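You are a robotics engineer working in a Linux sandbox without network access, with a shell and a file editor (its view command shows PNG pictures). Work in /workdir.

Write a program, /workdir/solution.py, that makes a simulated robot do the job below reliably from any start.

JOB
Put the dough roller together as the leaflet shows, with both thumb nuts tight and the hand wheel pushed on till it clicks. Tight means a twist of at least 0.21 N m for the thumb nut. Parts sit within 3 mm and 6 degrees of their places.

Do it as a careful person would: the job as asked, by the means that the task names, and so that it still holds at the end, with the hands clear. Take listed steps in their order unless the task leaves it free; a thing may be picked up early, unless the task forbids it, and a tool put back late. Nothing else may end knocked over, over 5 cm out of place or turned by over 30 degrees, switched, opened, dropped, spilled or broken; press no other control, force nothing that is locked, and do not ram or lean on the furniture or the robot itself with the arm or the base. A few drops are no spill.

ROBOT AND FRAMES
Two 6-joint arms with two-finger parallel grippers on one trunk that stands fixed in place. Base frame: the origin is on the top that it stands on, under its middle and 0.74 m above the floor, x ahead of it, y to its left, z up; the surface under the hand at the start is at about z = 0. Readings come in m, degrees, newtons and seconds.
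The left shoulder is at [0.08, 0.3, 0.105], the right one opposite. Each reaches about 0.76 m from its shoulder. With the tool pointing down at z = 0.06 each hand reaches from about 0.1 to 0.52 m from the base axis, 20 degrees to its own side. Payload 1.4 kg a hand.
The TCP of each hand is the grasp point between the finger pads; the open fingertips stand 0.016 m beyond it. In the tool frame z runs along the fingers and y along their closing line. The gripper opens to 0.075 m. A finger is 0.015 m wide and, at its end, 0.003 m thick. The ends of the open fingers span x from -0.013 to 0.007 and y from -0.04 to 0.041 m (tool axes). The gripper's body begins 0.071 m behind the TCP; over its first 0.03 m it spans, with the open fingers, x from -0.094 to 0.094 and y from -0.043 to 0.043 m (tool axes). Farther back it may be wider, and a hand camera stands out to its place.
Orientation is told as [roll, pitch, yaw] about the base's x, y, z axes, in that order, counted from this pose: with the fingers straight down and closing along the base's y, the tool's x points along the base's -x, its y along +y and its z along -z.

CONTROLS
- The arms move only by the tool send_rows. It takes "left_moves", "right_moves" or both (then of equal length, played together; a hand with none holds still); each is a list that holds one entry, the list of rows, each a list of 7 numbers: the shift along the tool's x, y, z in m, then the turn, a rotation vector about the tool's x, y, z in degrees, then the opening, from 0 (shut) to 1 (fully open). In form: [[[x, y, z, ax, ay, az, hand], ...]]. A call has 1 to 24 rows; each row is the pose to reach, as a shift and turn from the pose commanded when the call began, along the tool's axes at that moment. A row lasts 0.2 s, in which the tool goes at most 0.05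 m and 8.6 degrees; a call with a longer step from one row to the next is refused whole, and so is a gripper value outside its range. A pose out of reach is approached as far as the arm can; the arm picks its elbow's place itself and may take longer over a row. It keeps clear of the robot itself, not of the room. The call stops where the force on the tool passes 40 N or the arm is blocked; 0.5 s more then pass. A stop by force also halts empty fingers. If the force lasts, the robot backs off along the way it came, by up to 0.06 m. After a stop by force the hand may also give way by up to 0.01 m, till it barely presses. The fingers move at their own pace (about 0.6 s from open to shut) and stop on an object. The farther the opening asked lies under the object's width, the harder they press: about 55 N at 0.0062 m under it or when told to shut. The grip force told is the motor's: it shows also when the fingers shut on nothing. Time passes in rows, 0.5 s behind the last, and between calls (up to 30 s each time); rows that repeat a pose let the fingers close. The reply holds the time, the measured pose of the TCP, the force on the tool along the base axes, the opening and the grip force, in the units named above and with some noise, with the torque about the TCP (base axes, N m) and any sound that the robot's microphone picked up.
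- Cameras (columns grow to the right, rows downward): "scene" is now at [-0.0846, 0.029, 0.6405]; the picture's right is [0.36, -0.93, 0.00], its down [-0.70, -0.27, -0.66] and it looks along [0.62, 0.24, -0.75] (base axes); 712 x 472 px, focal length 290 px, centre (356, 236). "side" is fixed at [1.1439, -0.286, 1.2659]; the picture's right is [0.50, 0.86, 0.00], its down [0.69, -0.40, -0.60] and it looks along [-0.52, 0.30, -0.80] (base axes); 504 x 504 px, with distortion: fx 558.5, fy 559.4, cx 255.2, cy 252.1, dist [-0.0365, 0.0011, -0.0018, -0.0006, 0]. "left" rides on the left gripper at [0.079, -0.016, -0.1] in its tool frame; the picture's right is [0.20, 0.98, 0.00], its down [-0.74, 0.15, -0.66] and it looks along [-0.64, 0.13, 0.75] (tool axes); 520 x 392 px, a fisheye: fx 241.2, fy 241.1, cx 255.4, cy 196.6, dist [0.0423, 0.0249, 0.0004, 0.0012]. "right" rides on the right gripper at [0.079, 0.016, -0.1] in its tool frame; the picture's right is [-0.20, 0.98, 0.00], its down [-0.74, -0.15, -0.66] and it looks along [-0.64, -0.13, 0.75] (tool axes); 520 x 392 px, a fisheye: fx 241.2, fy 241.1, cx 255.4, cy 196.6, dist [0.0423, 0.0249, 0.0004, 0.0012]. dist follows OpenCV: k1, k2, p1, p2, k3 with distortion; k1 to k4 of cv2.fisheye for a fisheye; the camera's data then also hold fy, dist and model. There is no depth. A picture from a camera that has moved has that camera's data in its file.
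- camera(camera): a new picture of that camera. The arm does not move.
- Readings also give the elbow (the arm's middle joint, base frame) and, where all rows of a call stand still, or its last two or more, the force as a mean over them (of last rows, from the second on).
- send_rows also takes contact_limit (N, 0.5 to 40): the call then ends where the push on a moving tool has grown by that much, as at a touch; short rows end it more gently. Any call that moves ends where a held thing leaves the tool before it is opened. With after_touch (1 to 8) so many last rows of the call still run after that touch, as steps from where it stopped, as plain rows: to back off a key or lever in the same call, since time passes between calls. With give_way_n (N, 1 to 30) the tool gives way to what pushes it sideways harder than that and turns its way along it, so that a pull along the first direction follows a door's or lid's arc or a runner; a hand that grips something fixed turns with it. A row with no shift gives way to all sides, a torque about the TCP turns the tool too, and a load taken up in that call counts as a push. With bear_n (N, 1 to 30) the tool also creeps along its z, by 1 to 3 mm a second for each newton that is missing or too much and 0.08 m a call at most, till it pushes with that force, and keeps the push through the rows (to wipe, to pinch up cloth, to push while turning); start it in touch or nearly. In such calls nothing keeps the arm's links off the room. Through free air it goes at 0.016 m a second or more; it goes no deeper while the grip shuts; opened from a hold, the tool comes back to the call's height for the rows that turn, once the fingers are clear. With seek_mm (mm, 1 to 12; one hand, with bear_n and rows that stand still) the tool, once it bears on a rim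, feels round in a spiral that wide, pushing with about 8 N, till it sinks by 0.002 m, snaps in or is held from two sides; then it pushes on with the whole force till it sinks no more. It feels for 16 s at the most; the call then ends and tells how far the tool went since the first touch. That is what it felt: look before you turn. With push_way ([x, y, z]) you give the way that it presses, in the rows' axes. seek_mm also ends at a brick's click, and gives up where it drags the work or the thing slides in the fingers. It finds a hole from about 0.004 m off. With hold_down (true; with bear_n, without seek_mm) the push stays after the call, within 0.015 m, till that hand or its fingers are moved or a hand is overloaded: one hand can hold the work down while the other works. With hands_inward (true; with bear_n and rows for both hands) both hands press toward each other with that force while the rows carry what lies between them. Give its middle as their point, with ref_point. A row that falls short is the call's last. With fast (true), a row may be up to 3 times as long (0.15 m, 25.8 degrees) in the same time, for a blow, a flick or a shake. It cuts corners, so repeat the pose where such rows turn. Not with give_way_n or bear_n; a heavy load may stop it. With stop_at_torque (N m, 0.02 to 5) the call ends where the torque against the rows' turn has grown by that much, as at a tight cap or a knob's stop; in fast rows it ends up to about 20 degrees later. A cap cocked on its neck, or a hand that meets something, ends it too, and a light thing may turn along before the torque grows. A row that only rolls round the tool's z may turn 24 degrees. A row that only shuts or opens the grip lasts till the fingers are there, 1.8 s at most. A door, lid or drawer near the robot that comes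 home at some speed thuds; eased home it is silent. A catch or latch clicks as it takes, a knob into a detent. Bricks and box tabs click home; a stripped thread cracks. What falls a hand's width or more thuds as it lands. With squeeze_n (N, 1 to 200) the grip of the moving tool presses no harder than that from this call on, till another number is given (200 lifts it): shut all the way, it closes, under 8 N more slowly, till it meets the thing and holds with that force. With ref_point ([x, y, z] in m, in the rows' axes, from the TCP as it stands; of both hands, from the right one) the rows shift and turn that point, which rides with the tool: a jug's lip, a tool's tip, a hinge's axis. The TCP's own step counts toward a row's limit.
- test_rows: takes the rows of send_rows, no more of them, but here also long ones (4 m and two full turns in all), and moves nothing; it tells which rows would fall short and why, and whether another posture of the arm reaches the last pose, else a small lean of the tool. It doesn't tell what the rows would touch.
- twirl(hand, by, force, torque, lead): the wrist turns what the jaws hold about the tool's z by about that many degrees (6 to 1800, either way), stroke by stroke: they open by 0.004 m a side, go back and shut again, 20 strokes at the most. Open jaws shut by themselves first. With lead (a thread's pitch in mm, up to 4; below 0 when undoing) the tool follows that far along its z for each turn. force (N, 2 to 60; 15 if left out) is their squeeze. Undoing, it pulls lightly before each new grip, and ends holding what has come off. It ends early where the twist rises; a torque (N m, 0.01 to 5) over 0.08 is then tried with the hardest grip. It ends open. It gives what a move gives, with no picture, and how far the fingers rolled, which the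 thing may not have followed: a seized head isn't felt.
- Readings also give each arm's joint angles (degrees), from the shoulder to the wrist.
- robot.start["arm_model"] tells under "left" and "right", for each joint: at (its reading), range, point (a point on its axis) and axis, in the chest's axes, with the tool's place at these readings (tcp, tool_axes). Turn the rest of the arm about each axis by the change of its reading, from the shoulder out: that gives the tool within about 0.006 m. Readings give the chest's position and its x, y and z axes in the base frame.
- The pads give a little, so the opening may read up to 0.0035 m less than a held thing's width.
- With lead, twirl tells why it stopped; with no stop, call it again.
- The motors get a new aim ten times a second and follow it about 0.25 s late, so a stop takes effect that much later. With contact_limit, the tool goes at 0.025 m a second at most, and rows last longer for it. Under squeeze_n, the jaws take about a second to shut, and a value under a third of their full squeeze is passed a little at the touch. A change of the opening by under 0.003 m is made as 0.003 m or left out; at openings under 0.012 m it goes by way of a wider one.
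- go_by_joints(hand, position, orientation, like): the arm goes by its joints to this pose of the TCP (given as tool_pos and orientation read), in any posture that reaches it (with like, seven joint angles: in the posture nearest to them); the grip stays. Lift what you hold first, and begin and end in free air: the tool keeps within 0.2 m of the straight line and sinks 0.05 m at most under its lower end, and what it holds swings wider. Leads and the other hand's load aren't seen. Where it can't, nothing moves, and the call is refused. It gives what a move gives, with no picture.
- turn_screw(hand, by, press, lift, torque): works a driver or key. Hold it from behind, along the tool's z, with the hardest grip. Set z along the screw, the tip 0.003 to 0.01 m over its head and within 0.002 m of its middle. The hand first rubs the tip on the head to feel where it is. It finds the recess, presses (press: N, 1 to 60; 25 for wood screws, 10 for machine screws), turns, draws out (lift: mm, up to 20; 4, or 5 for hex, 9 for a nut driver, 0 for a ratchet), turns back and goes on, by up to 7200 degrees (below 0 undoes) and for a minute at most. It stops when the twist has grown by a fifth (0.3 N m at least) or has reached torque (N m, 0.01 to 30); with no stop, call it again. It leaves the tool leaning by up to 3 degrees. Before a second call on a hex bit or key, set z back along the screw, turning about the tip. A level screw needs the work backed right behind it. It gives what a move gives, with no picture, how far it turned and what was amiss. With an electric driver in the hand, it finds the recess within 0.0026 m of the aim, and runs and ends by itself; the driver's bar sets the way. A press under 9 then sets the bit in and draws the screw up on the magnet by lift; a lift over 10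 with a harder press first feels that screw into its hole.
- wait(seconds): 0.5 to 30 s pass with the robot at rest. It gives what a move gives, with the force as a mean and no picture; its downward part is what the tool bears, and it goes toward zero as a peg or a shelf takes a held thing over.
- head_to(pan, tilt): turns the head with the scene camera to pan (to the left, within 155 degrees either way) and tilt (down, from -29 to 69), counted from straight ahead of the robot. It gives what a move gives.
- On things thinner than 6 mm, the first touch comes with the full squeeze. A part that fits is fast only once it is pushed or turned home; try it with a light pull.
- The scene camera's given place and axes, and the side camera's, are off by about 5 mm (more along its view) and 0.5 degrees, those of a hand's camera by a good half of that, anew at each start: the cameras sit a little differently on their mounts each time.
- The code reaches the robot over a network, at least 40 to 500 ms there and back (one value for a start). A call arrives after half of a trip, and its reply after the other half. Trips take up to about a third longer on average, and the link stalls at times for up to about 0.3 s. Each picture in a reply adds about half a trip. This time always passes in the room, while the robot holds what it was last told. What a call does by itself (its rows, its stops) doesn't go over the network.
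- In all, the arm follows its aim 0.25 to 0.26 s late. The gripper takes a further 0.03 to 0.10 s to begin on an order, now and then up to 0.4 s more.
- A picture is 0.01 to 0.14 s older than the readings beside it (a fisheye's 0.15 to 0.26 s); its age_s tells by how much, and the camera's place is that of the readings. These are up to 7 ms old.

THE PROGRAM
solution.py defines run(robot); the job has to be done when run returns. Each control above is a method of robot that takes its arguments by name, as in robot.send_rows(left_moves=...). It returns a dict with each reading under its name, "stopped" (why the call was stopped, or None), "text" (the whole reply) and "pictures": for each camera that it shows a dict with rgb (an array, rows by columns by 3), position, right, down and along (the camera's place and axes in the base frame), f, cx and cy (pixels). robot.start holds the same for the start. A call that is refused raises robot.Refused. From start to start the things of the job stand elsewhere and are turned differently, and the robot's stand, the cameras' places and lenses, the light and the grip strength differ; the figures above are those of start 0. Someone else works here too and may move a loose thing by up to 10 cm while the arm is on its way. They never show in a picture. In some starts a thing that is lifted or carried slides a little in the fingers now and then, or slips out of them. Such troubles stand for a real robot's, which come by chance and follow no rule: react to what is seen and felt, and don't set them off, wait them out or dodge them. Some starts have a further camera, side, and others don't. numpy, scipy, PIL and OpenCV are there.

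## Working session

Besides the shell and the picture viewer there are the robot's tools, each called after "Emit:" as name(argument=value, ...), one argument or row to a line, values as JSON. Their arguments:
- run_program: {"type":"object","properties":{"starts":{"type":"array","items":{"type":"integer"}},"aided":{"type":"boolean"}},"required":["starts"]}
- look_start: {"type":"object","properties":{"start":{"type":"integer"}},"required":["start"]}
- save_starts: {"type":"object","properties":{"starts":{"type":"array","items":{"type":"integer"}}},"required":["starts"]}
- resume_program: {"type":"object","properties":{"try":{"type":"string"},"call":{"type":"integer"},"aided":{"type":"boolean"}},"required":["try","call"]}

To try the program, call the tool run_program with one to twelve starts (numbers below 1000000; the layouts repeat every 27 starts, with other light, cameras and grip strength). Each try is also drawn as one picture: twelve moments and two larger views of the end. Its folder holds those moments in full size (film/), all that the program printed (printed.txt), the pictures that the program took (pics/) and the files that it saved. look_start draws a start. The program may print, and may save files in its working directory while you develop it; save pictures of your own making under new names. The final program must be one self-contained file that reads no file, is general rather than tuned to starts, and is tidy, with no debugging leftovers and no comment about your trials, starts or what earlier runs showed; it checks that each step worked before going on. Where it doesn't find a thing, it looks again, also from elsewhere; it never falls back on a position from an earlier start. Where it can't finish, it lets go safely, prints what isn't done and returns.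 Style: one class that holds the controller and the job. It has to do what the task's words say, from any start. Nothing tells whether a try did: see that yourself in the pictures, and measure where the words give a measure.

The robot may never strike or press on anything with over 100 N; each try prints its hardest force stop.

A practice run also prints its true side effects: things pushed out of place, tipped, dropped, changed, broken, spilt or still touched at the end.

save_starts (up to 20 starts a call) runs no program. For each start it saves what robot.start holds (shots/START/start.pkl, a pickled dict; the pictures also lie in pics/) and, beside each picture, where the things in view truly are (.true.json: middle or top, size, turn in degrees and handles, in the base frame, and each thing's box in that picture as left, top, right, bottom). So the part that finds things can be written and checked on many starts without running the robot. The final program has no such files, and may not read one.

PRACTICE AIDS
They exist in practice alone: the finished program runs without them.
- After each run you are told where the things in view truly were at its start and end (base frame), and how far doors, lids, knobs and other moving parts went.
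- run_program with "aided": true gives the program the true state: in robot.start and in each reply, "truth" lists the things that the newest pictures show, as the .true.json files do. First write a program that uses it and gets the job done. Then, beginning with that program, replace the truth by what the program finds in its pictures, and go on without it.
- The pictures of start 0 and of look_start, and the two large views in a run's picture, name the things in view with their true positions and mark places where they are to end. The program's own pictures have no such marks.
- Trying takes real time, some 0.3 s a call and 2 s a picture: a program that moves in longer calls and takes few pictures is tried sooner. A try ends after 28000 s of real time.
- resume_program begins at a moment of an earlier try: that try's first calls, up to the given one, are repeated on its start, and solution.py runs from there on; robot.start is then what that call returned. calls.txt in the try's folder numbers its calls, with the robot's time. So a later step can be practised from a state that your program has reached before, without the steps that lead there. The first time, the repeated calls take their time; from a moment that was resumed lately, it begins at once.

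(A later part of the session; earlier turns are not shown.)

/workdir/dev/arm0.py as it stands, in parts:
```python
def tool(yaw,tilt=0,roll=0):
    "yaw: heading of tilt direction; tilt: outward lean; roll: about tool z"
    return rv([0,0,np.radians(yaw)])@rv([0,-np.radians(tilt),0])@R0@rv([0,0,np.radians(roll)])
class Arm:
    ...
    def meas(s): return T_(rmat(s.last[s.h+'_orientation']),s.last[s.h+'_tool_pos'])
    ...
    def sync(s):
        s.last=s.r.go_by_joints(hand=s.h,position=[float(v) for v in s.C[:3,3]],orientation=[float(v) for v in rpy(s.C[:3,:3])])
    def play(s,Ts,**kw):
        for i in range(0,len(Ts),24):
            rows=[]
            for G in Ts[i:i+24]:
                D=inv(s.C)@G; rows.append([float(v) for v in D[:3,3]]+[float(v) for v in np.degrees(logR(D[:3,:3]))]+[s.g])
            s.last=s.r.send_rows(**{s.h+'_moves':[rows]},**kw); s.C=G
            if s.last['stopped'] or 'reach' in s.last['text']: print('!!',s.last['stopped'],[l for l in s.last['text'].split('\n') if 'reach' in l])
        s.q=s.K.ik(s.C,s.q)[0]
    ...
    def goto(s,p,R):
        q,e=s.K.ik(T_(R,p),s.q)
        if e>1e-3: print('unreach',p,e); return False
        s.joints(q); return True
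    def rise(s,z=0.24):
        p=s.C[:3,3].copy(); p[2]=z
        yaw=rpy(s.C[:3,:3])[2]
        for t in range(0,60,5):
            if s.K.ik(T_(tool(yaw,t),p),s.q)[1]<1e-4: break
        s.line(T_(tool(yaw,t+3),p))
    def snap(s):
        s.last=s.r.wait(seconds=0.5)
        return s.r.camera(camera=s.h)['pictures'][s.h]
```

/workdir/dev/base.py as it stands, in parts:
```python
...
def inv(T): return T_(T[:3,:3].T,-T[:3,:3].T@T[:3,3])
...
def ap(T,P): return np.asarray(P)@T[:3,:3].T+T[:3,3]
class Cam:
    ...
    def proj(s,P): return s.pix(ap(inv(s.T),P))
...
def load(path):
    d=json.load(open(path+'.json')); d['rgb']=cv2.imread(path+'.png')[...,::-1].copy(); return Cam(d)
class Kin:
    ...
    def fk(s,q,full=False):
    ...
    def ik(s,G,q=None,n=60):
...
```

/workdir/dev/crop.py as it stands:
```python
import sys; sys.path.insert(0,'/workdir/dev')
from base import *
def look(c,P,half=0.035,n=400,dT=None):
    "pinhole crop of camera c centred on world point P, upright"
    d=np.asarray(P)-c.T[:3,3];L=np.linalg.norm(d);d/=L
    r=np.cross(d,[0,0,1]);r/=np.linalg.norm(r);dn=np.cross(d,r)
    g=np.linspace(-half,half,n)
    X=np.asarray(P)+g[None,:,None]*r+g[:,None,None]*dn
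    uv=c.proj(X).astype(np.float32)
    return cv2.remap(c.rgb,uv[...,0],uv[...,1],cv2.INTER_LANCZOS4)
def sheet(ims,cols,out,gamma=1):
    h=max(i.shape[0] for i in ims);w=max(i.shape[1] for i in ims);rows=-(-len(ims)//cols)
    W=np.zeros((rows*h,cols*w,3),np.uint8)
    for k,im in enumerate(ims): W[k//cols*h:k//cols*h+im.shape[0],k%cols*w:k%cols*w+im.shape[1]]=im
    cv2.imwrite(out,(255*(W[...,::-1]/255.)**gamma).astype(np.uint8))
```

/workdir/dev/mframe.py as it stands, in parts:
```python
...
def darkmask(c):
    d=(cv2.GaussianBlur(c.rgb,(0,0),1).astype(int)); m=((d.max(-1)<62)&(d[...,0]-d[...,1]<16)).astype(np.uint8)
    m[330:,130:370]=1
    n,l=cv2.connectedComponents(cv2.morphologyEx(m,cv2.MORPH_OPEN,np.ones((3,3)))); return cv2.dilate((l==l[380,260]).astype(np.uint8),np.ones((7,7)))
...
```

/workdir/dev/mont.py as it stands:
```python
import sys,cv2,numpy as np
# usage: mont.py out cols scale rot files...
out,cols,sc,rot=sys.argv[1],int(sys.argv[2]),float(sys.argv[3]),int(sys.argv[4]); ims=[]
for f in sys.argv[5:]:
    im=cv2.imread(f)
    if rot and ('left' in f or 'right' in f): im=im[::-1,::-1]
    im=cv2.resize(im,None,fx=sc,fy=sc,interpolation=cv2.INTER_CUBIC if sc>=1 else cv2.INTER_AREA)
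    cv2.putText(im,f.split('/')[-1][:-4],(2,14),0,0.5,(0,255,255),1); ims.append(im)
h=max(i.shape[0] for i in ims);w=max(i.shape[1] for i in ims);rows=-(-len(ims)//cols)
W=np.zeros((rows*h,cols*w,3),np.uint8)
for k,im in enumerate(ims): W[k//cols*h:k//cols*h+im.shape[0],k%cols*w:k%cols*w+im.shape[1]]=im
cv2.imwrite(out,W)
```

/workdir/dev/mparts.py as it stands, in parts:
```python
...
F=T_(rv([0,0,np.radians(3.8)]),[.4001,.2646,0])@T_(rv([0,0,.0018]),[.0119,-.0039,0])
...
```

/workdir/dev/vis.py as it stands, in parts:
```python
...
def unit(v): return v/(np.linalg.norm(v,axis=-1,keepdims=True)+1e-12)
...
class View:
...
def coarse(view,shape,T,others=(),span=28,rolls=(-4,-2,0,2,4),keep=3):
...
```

View /workdir/tmp/a.png

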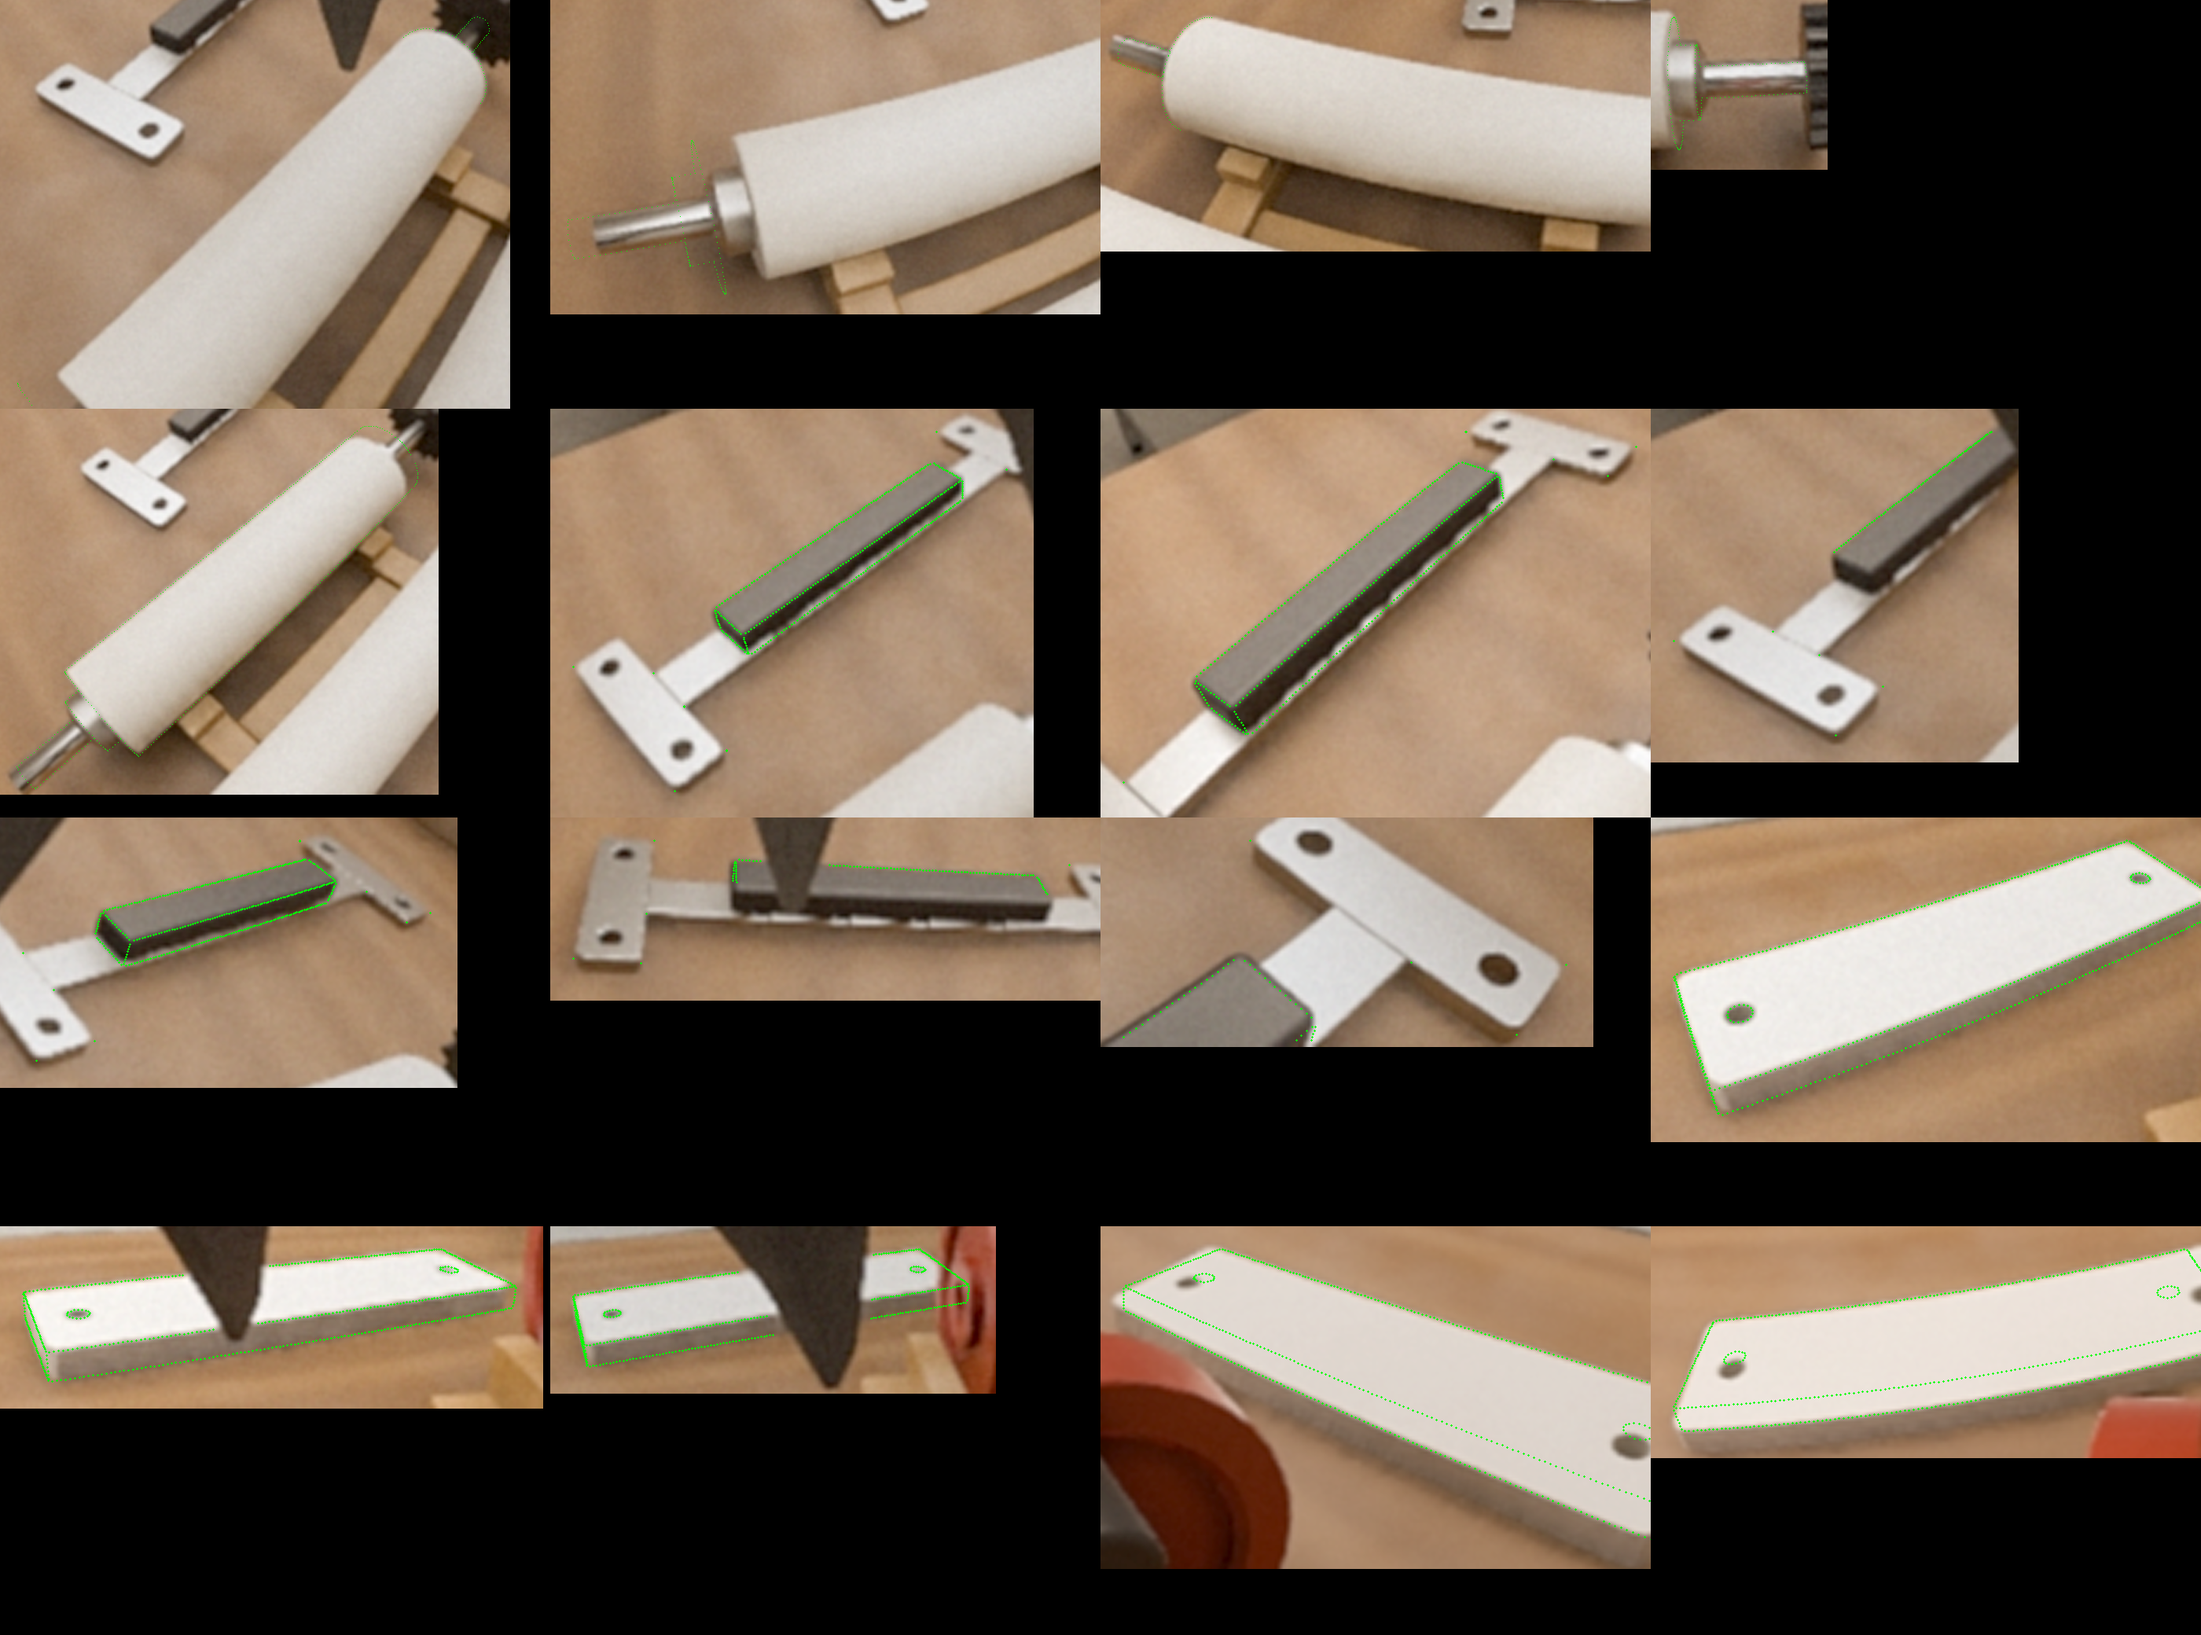

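```bash
cd /workdir
python3 - <<'E'
import pickle,numpy as np
d=pickle.load(open('shots/0/start.pkl','rb'))
for h in ('left','right'):
    m=d['arm_model'][h]
    for k in m: print(h,k,np.round(np.array(m[k],float),4).tolist() if not isinstance(m[k],str) else m[k])
E
cat > dev/e4.py <<'E'
def run(robot):
    L=Arm(robot,'left');R=Arm(robot,'right')
    L.rise();L.sync();R.rise();R.sync()
    R.goto([.25,-.16,.2],tool(70,75));L.goto([.30,.03,.16],tool(-50,10))
    for roll,g in ((0,1),(-60,1),(-110,1),(50,1),(100,1),(50,0),(-40,0)):
        L.g=g;L.goto([.30,.03,.16],tool(-50,10,roll));L.snap();R.snap();print(roll,g,L.last['left_tool_pos'],L.last['left_orientation'],L.last['left_width'])
    robot.head_to(pan=0,tilt=55);robot.camera(camera='scene')
    R.goto([.25,-.3,.2],tool(0,20))
    L.goto([.25,.1,.12],tool(-40,0))
    for g in (0,.25,.5,.75,1):
        L.g=g;L.play([L.C]*4);L.snap();print(g,L.last['left_width'])
    L.goto([.33,.08,.17],tool(-30,20));q0=L.q.copy()
    rng=np.random.default_rng(0);log=[]
    for back,n in ((3,2),(3,4),(5,4),(2.5,1)):
        for sg in (1,-1):
            E=[]
            for k in range(5):
                q=q0+np.radians(rng.uniform(-.5,.5,6));s=sg*np.array([1,1,1,1,1,1.]);b=np.radians(back)*s*np.array([.7,1,1,1,1,1])
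                qs=[(L.q+q-b)/2,q-b,q-b]+[q-b*(1-(i+1)/n) for i in range(n)]
                L.play([L.K.fk(x) for x in qs]);L.q=q
                e1=np.degrees(L.K.ik(L.meas(),q)[0]-q)
                L.last=robot.wait(seconds=.5);e=np.degrees(L.K.ik(L.meas(),q)[0]-q);E.append(np.r_[e,np.abs(e-e1).max()])
            E=np.array(E);print(back,n,sg,'mean',E.mean(0).round(2),'sd',E.std(0).round(3))
    print(L.last['text'])
E
cat dev/base.py dev/arm0.py dev/e4.py > solution.py
```

```text
left at [0.71, 24.78, 0.0, 75.89, 79.92, 88.75, 0.89]
left range [[-148.0, 173.0], [-88.0, 118.0], [0.0, 0.0], [2.0, 175.0], [-88.0, 88.0], [2.0, 178.0], [-118.0, 118.0]]
left point [[0.06, 0.3, -0.0409], [0.08, 0.2997, 0.0], [0.08, 0.2997, 0.0], [0.1906, 0.2984, 0.2397], [0.4425, 0.2953, 0.2533], [0.4812, 0.2948, 0.1789], [0.4414, 0.2945, 0.1441]]
left axis [[0.0, 0.0, -1.0], [0.0123, 0.9999, 0.0], [0.0, 0.0, 0.0], [0.0123, 0.9999, 0.0], [0.0123, 0.9999, 0.0], [0.9999, -0.0123, -0.0103], [0.0106, 0.0217, 0.9997]]
left slides [0.0, 0.0, 0.0, 0.0, 0.0, 0.0, 0.0]
left tcp [0.396, 0.2916, 0.0136]
left tool_axes [[-0.9999, -0.0033, 0.0106], [-0.0035, 0.9998, -0.0217], [-0.0106, -0.0217, -0.9997]]
right at [0.51, 25.64, 0.0, 73.97, 81.02, 89.09, 0.97]
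right range [[-148.0, 173.0], [-88.0, 118.0], [0.0, 0.0], [2.0, 175.0], [-88.0, 88.0], [2.0, 178.0], [-118.0, 118.0]]
right point [[0.06, -0.3, -0.0409], [0.08, -0.2998, 0.0], [0.08, -0.2998, 0.0], [0.1942, -0.2988, 0.238], [0.4458, -0.2965, 0.2563], [0.4845, -0.2962, 0.1818], [0.4446, -0.296, 0.147]]
right axis [[0.0, 0.0, 1.0], [-0.0089, 1.0, 0.0], [0.0, 0.0, 0.0], [-0.0089, 1.0, 0.0], [-0.0089, 1.0, 0.0], [-0.9999, -0.0089, 0.0111], [-0.0113, 0.0158, -0.9998]]
right slides [0.0, 0.0, 0.0, 0.0, 0.0, 0.0, 0.0]
right tcp [0.3991, -0.2936, 0.0165]
right tool_axes [[-0.9999, 0.008, 0.0114], [0.0081, 0.9998, 0.0157], [-0.0113, 0.0158, -0.9998]]
```

Emit:
run_program(
  starts=[0],
)

```text
start 0: the program ran to its end; ended at 214 s after 142 calls; force stops 0; side effects: none; picture: runs/011_start0/film.png
truly, at the start (base frame, m): 
truly, at the end (base frame, m): 
0 1 [0.2957, 0.0346, 0.1599] [-0.7, -9.0, -49.2] 0.075
-60 1 [0.2979, 0.0292, 0.1547] [-7.1, -4.3, 9.2] 0.075
-110 1 [0.2989, 0.0299, 0.1557] [-7.9, 2.5, 58.9] 0.075
50 1 [0.2992, 0.0309, 0.1604] [7.7, -8.0, -99.5] 0.075
100 1 [0.2999, 0.0308, 0.155] [8.5, 0.6, -148.9] 0.075
50 0 [0.297, 0.0271, 0.1607] [8.1, -7.4, -101.8] 0.0
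-40 0 [0.2999, 0.0304, 0.1607] [-6.1, -8.9, -10.7] 0.0
0 0.0
0.25 0.0191
0.5 0.037
0.75 0.0559
1 0.075
3 2 1 mean [-0.46 -1.05 -0.69 -1.2  -1.07 -0.77  0.24] sd [0.252 0.201 0.42  0.358 0.131 0.271 0.112]
3 2 -1 mean [0.4  1.38 1.03 1.35 1.   0.63 0.25] sd [0.138 0.208 0.393 0.27  0.09  0.207 0.079]
3 4 1 mean [-0.58 -1.04 -0.61 -1.33 -1.11 -0.86  0.17] sd [0.094 0.268 0.323 0.138 0.043 0.123 0.08 ]
3 4 -1 mean [0.49 1.32 1.31 1.12 1.1  0.64 0.15] sd [0.144 0.217 0.312 0.129 0.048 0.068 0.046]
5 4 1 mean [-0.5  -0.81 -0.87 -1.14 -1.16 -0.76  0.28] sd [0.173 0.142 0.2   0.205 0.172 0.216 0.083]
5 4 -1 mean [0.54 0.98 1.38 1.16 1.14 0.75 0.33] sd [0.109 0.166 0.193 0.161 0.074 0.109 0.134]
2.5 1 1 mean [-0.44 -1.06 -0.55 -1.1  -0.67 -0.54  0.3 ] sd [0.162 0.237 0.199 0.174 0.287 0.195 0.187]
2.5 1 -1 mean [0.21 1.28 0.96 1.07 0.79 0.44 0.29] sd [0.285 0.314 0.898 0.522 0.072 0.208 0.093]
clock: 213.6
left_tool_pos: [0.3257, 0.084, 0.1604]
left_orientation: [1.1, -16.8, -29.1]
left_ft_force: [-2.7, 0.0, -3.8]
left_mean force: [-1.63, -0.27, -3.89]
left_torque: [0.1, 0.0, 0.09]
left_width: 0.075
left_grip_force: 0.0
left_joint angles: [39.8, 10.3, 0.0, 84.7, 68.7, 94.2, 10.3]
left_elbow: [0.1121, 0.2571, 0.3648]
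right_tool_pos: [0.2497, -0.2978, 0.1956]
right_orientation: [0.5, -20.5, 1.4]
right_ft_force: [-3.7, 1.6, -5.1]
right_mean force: [-3.3, 1.39, -5.38]
right_torque: [0.04, -0.11, 0.08]
right_width: 0.075
right_grip_force: 0.0
right_joint angles: [0.0, -24.3, 0.0, 107.1, 76.8, 89.0, -1.3]
right_elbow: [-0.0289, -0.2998, 0.3461]
chest position: [0.0001, -0.0, 0.1051]
chest axes: [[1.0, 0.0, 0.0], [0.0, 1.0, 0.0], [0.0, 0.0, 1.0]]
head pan, tilt: [0.0, 55.0]
```

```bash
cd /workdir; P=runs/011_start0/pics; ls $P | grep png | tr '\n' ' '; python3 dev/mont.py tmp/a.png 4 1 1 $(ls $P/*right.png | tail -n +2) $(ls $P/*scene.png | tail -1)
```

```text
000_left.png 000_right.png 000_scene.png 000_side.png 011_left.png 013_right.png 017_left.png 019_right.png 023_left.png 025_right.png 030_left.png 033_right.png 036_left.png 039_right.png 042_left.png 045_right.png 049_left.png 051_right.png 053_scene.png 059_left.png 063_left.png 066_left.png 070_left.png 073_left.png 
```

View /workdir/tmp/a.png

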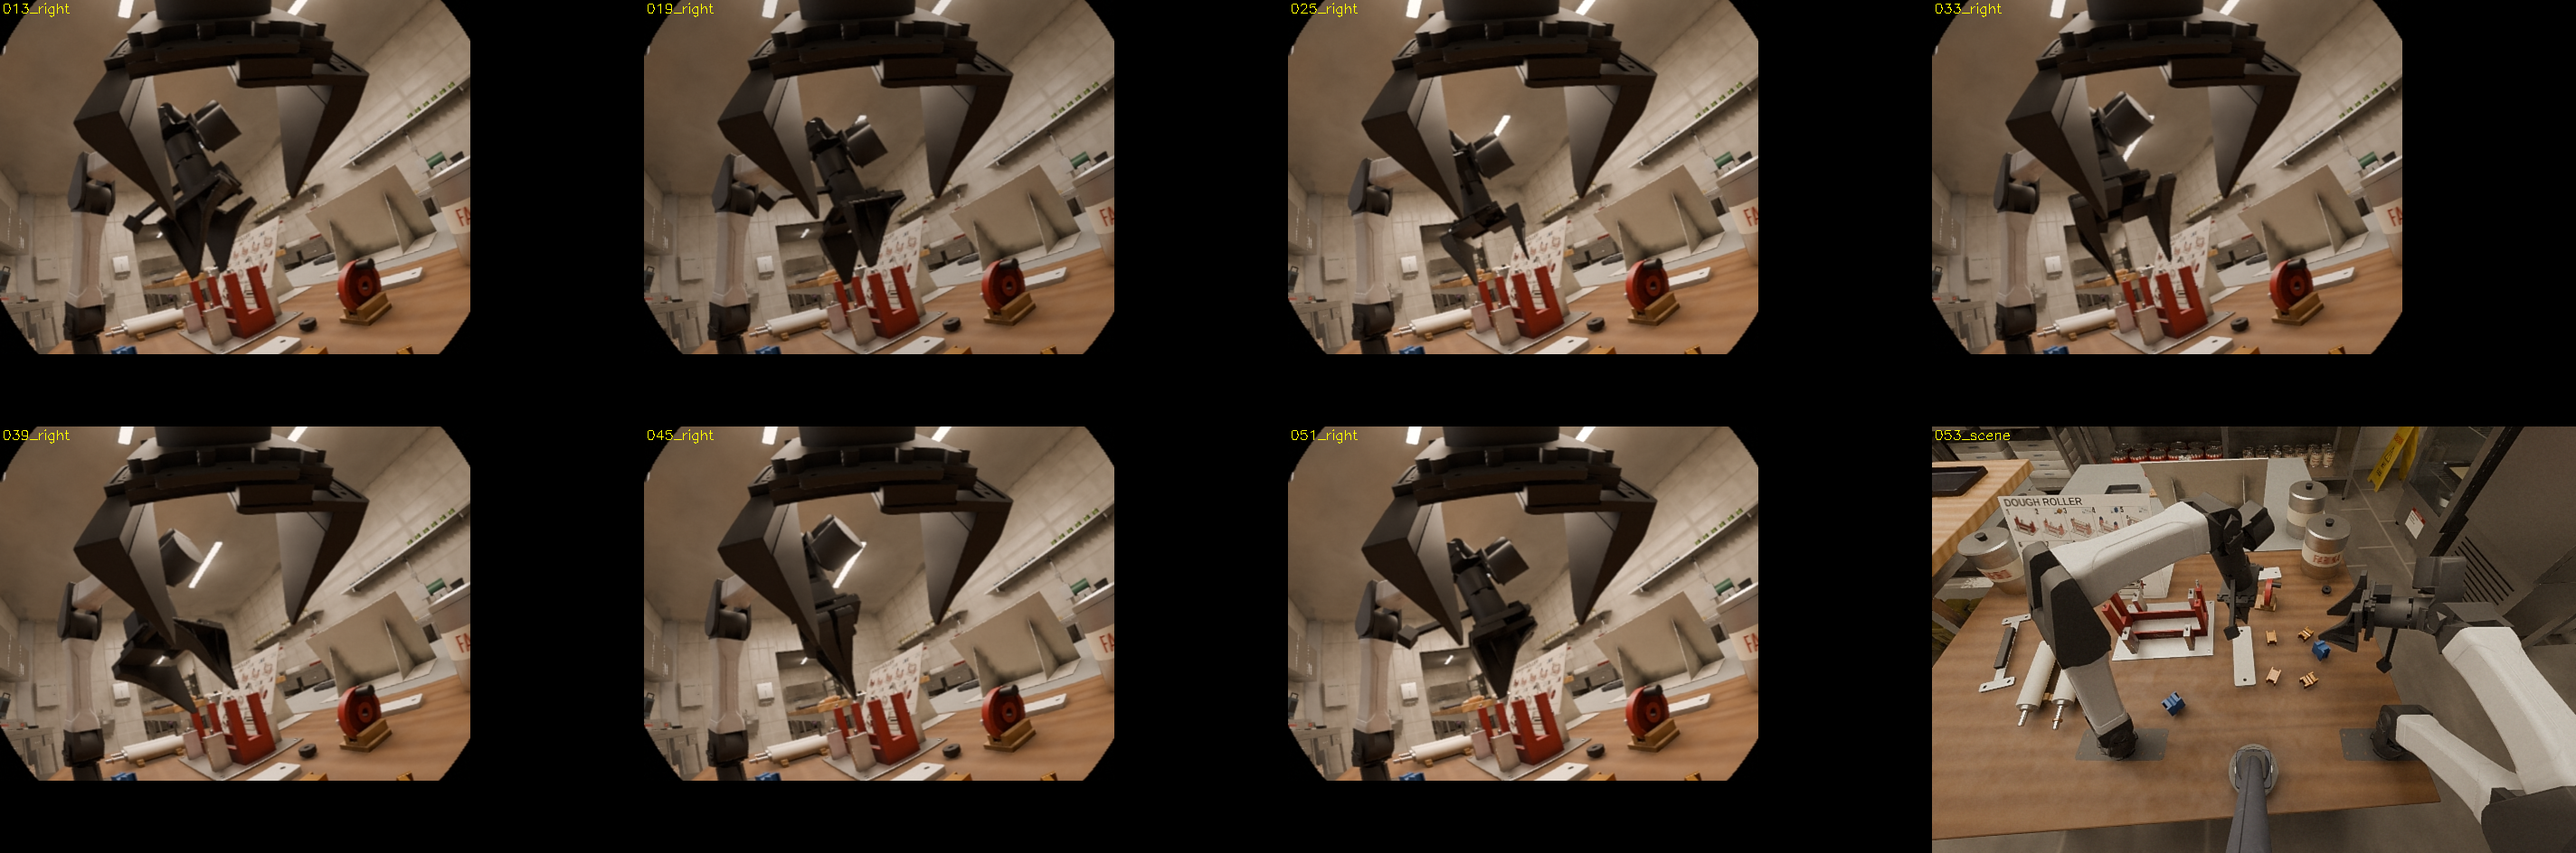

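```bash
cd /workdir; cat > tmp/t9.py <<'E'
import sys; sys.path.insert(0,'dev')
from mparts import *
D='runs/011_start0/pics/'
prs=[('011','013'),('017','019'),('023','025'),('030','033'),('036','039'),('042','045'),('049','051')]
ims=[]
for l,r in prs:
    cl=load(D+l+'_left');q,_=K.ik(cl.T@inv(M));Tl=K.fk(q+np.radians([-1,.2,-.2,-4.3,-1.4,0]))
    c=load(D+r+'_right');v=View(c,darkmask(c))
    rs=[fit(v,fr,T1) for T1 in coarse(v,fr,inv(c.T)@F,span=40)];T,qq,m=max(rs,key=lambda r:r[1]);c.T=F@inv(T)
    o=ap(inv(Tl),c.T[:3,3]);print(l,qq,m,o.round(3))
    d=unit(o*[1,1,0]);u=np.cross(d,[0,0,1]);u=u*np.sign(u[0]+1e-9) if abs(u[0])>abs(u[1]) else u*np.sign(u[1])
    a=np.arange(-.15,.15,.0005);b=np.arange(-.28,.04,.0005)
    X=a[None,:,None]*u+b[:,None,None]*np.array([0,0,1.])
    uv=c.proj(ap(Tl,X)).astype(np.float32);im=cv2.remap(c.rgb,uv[...,0],uv[...,1],cv2.INTER_CUBIC);im=(255*(im/255.)**.55).astype(np.uint8)
    for x in range(-140,150,20):
        for z in range(-280,40,20): cv2.circle(im,((x+150)*2,(z+280)*2),3 if x==0 or z%100==0 else 1,(0,255,0),-1)
    cv2.putText(im,'u=%s'%u.round(2),(5,20),0,.6,(255,255,0),2);ims.append(im)
sheet(ims,4,'tmp/a.png')
ims=[]
for n in ('059','066','073'):
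    im=load(D+n+'_left').rgb[::-1,::-1][:260,90:470];im=cv2.resize(im,None,fx=3,fy=3,interpolation=cv2.INTER_CUBIC);ims.append((255*(im/255.)**.5).astype(np.uint8))
im=load(D+'013_right').rgb[::-1,::-1][:260,50:430];im=cv2.resize(im,None,fx=3,fy=3,interpolation=cv2.INTER_CUBIC);ims.append((255*(im/255.)**.5).astype(np.uint8))
sheet(ims,2,'tmp/b.png')
E
python3 tmp/t9.py
```

```text
011 0.6399846286098686 2014 [-0.149 -0.27   0.06 ]
017 0.6305511607040736 1950 [ 0.154 -0.267  0.048]
023 0.6896293814380766 2016 [ 0.296 -0.056  0.045]
030 0.6911096968219065 2021 [-0.29  -0.059  0.062]
036 0.6971206844168536 1952 [-0.231  0.187  0.051]
042 0.6855994082158569 2008 [-0.288 -0.045  0.061]
049 0.6871049028606548 2021 [ 0.05  -0.296  0.051]
```

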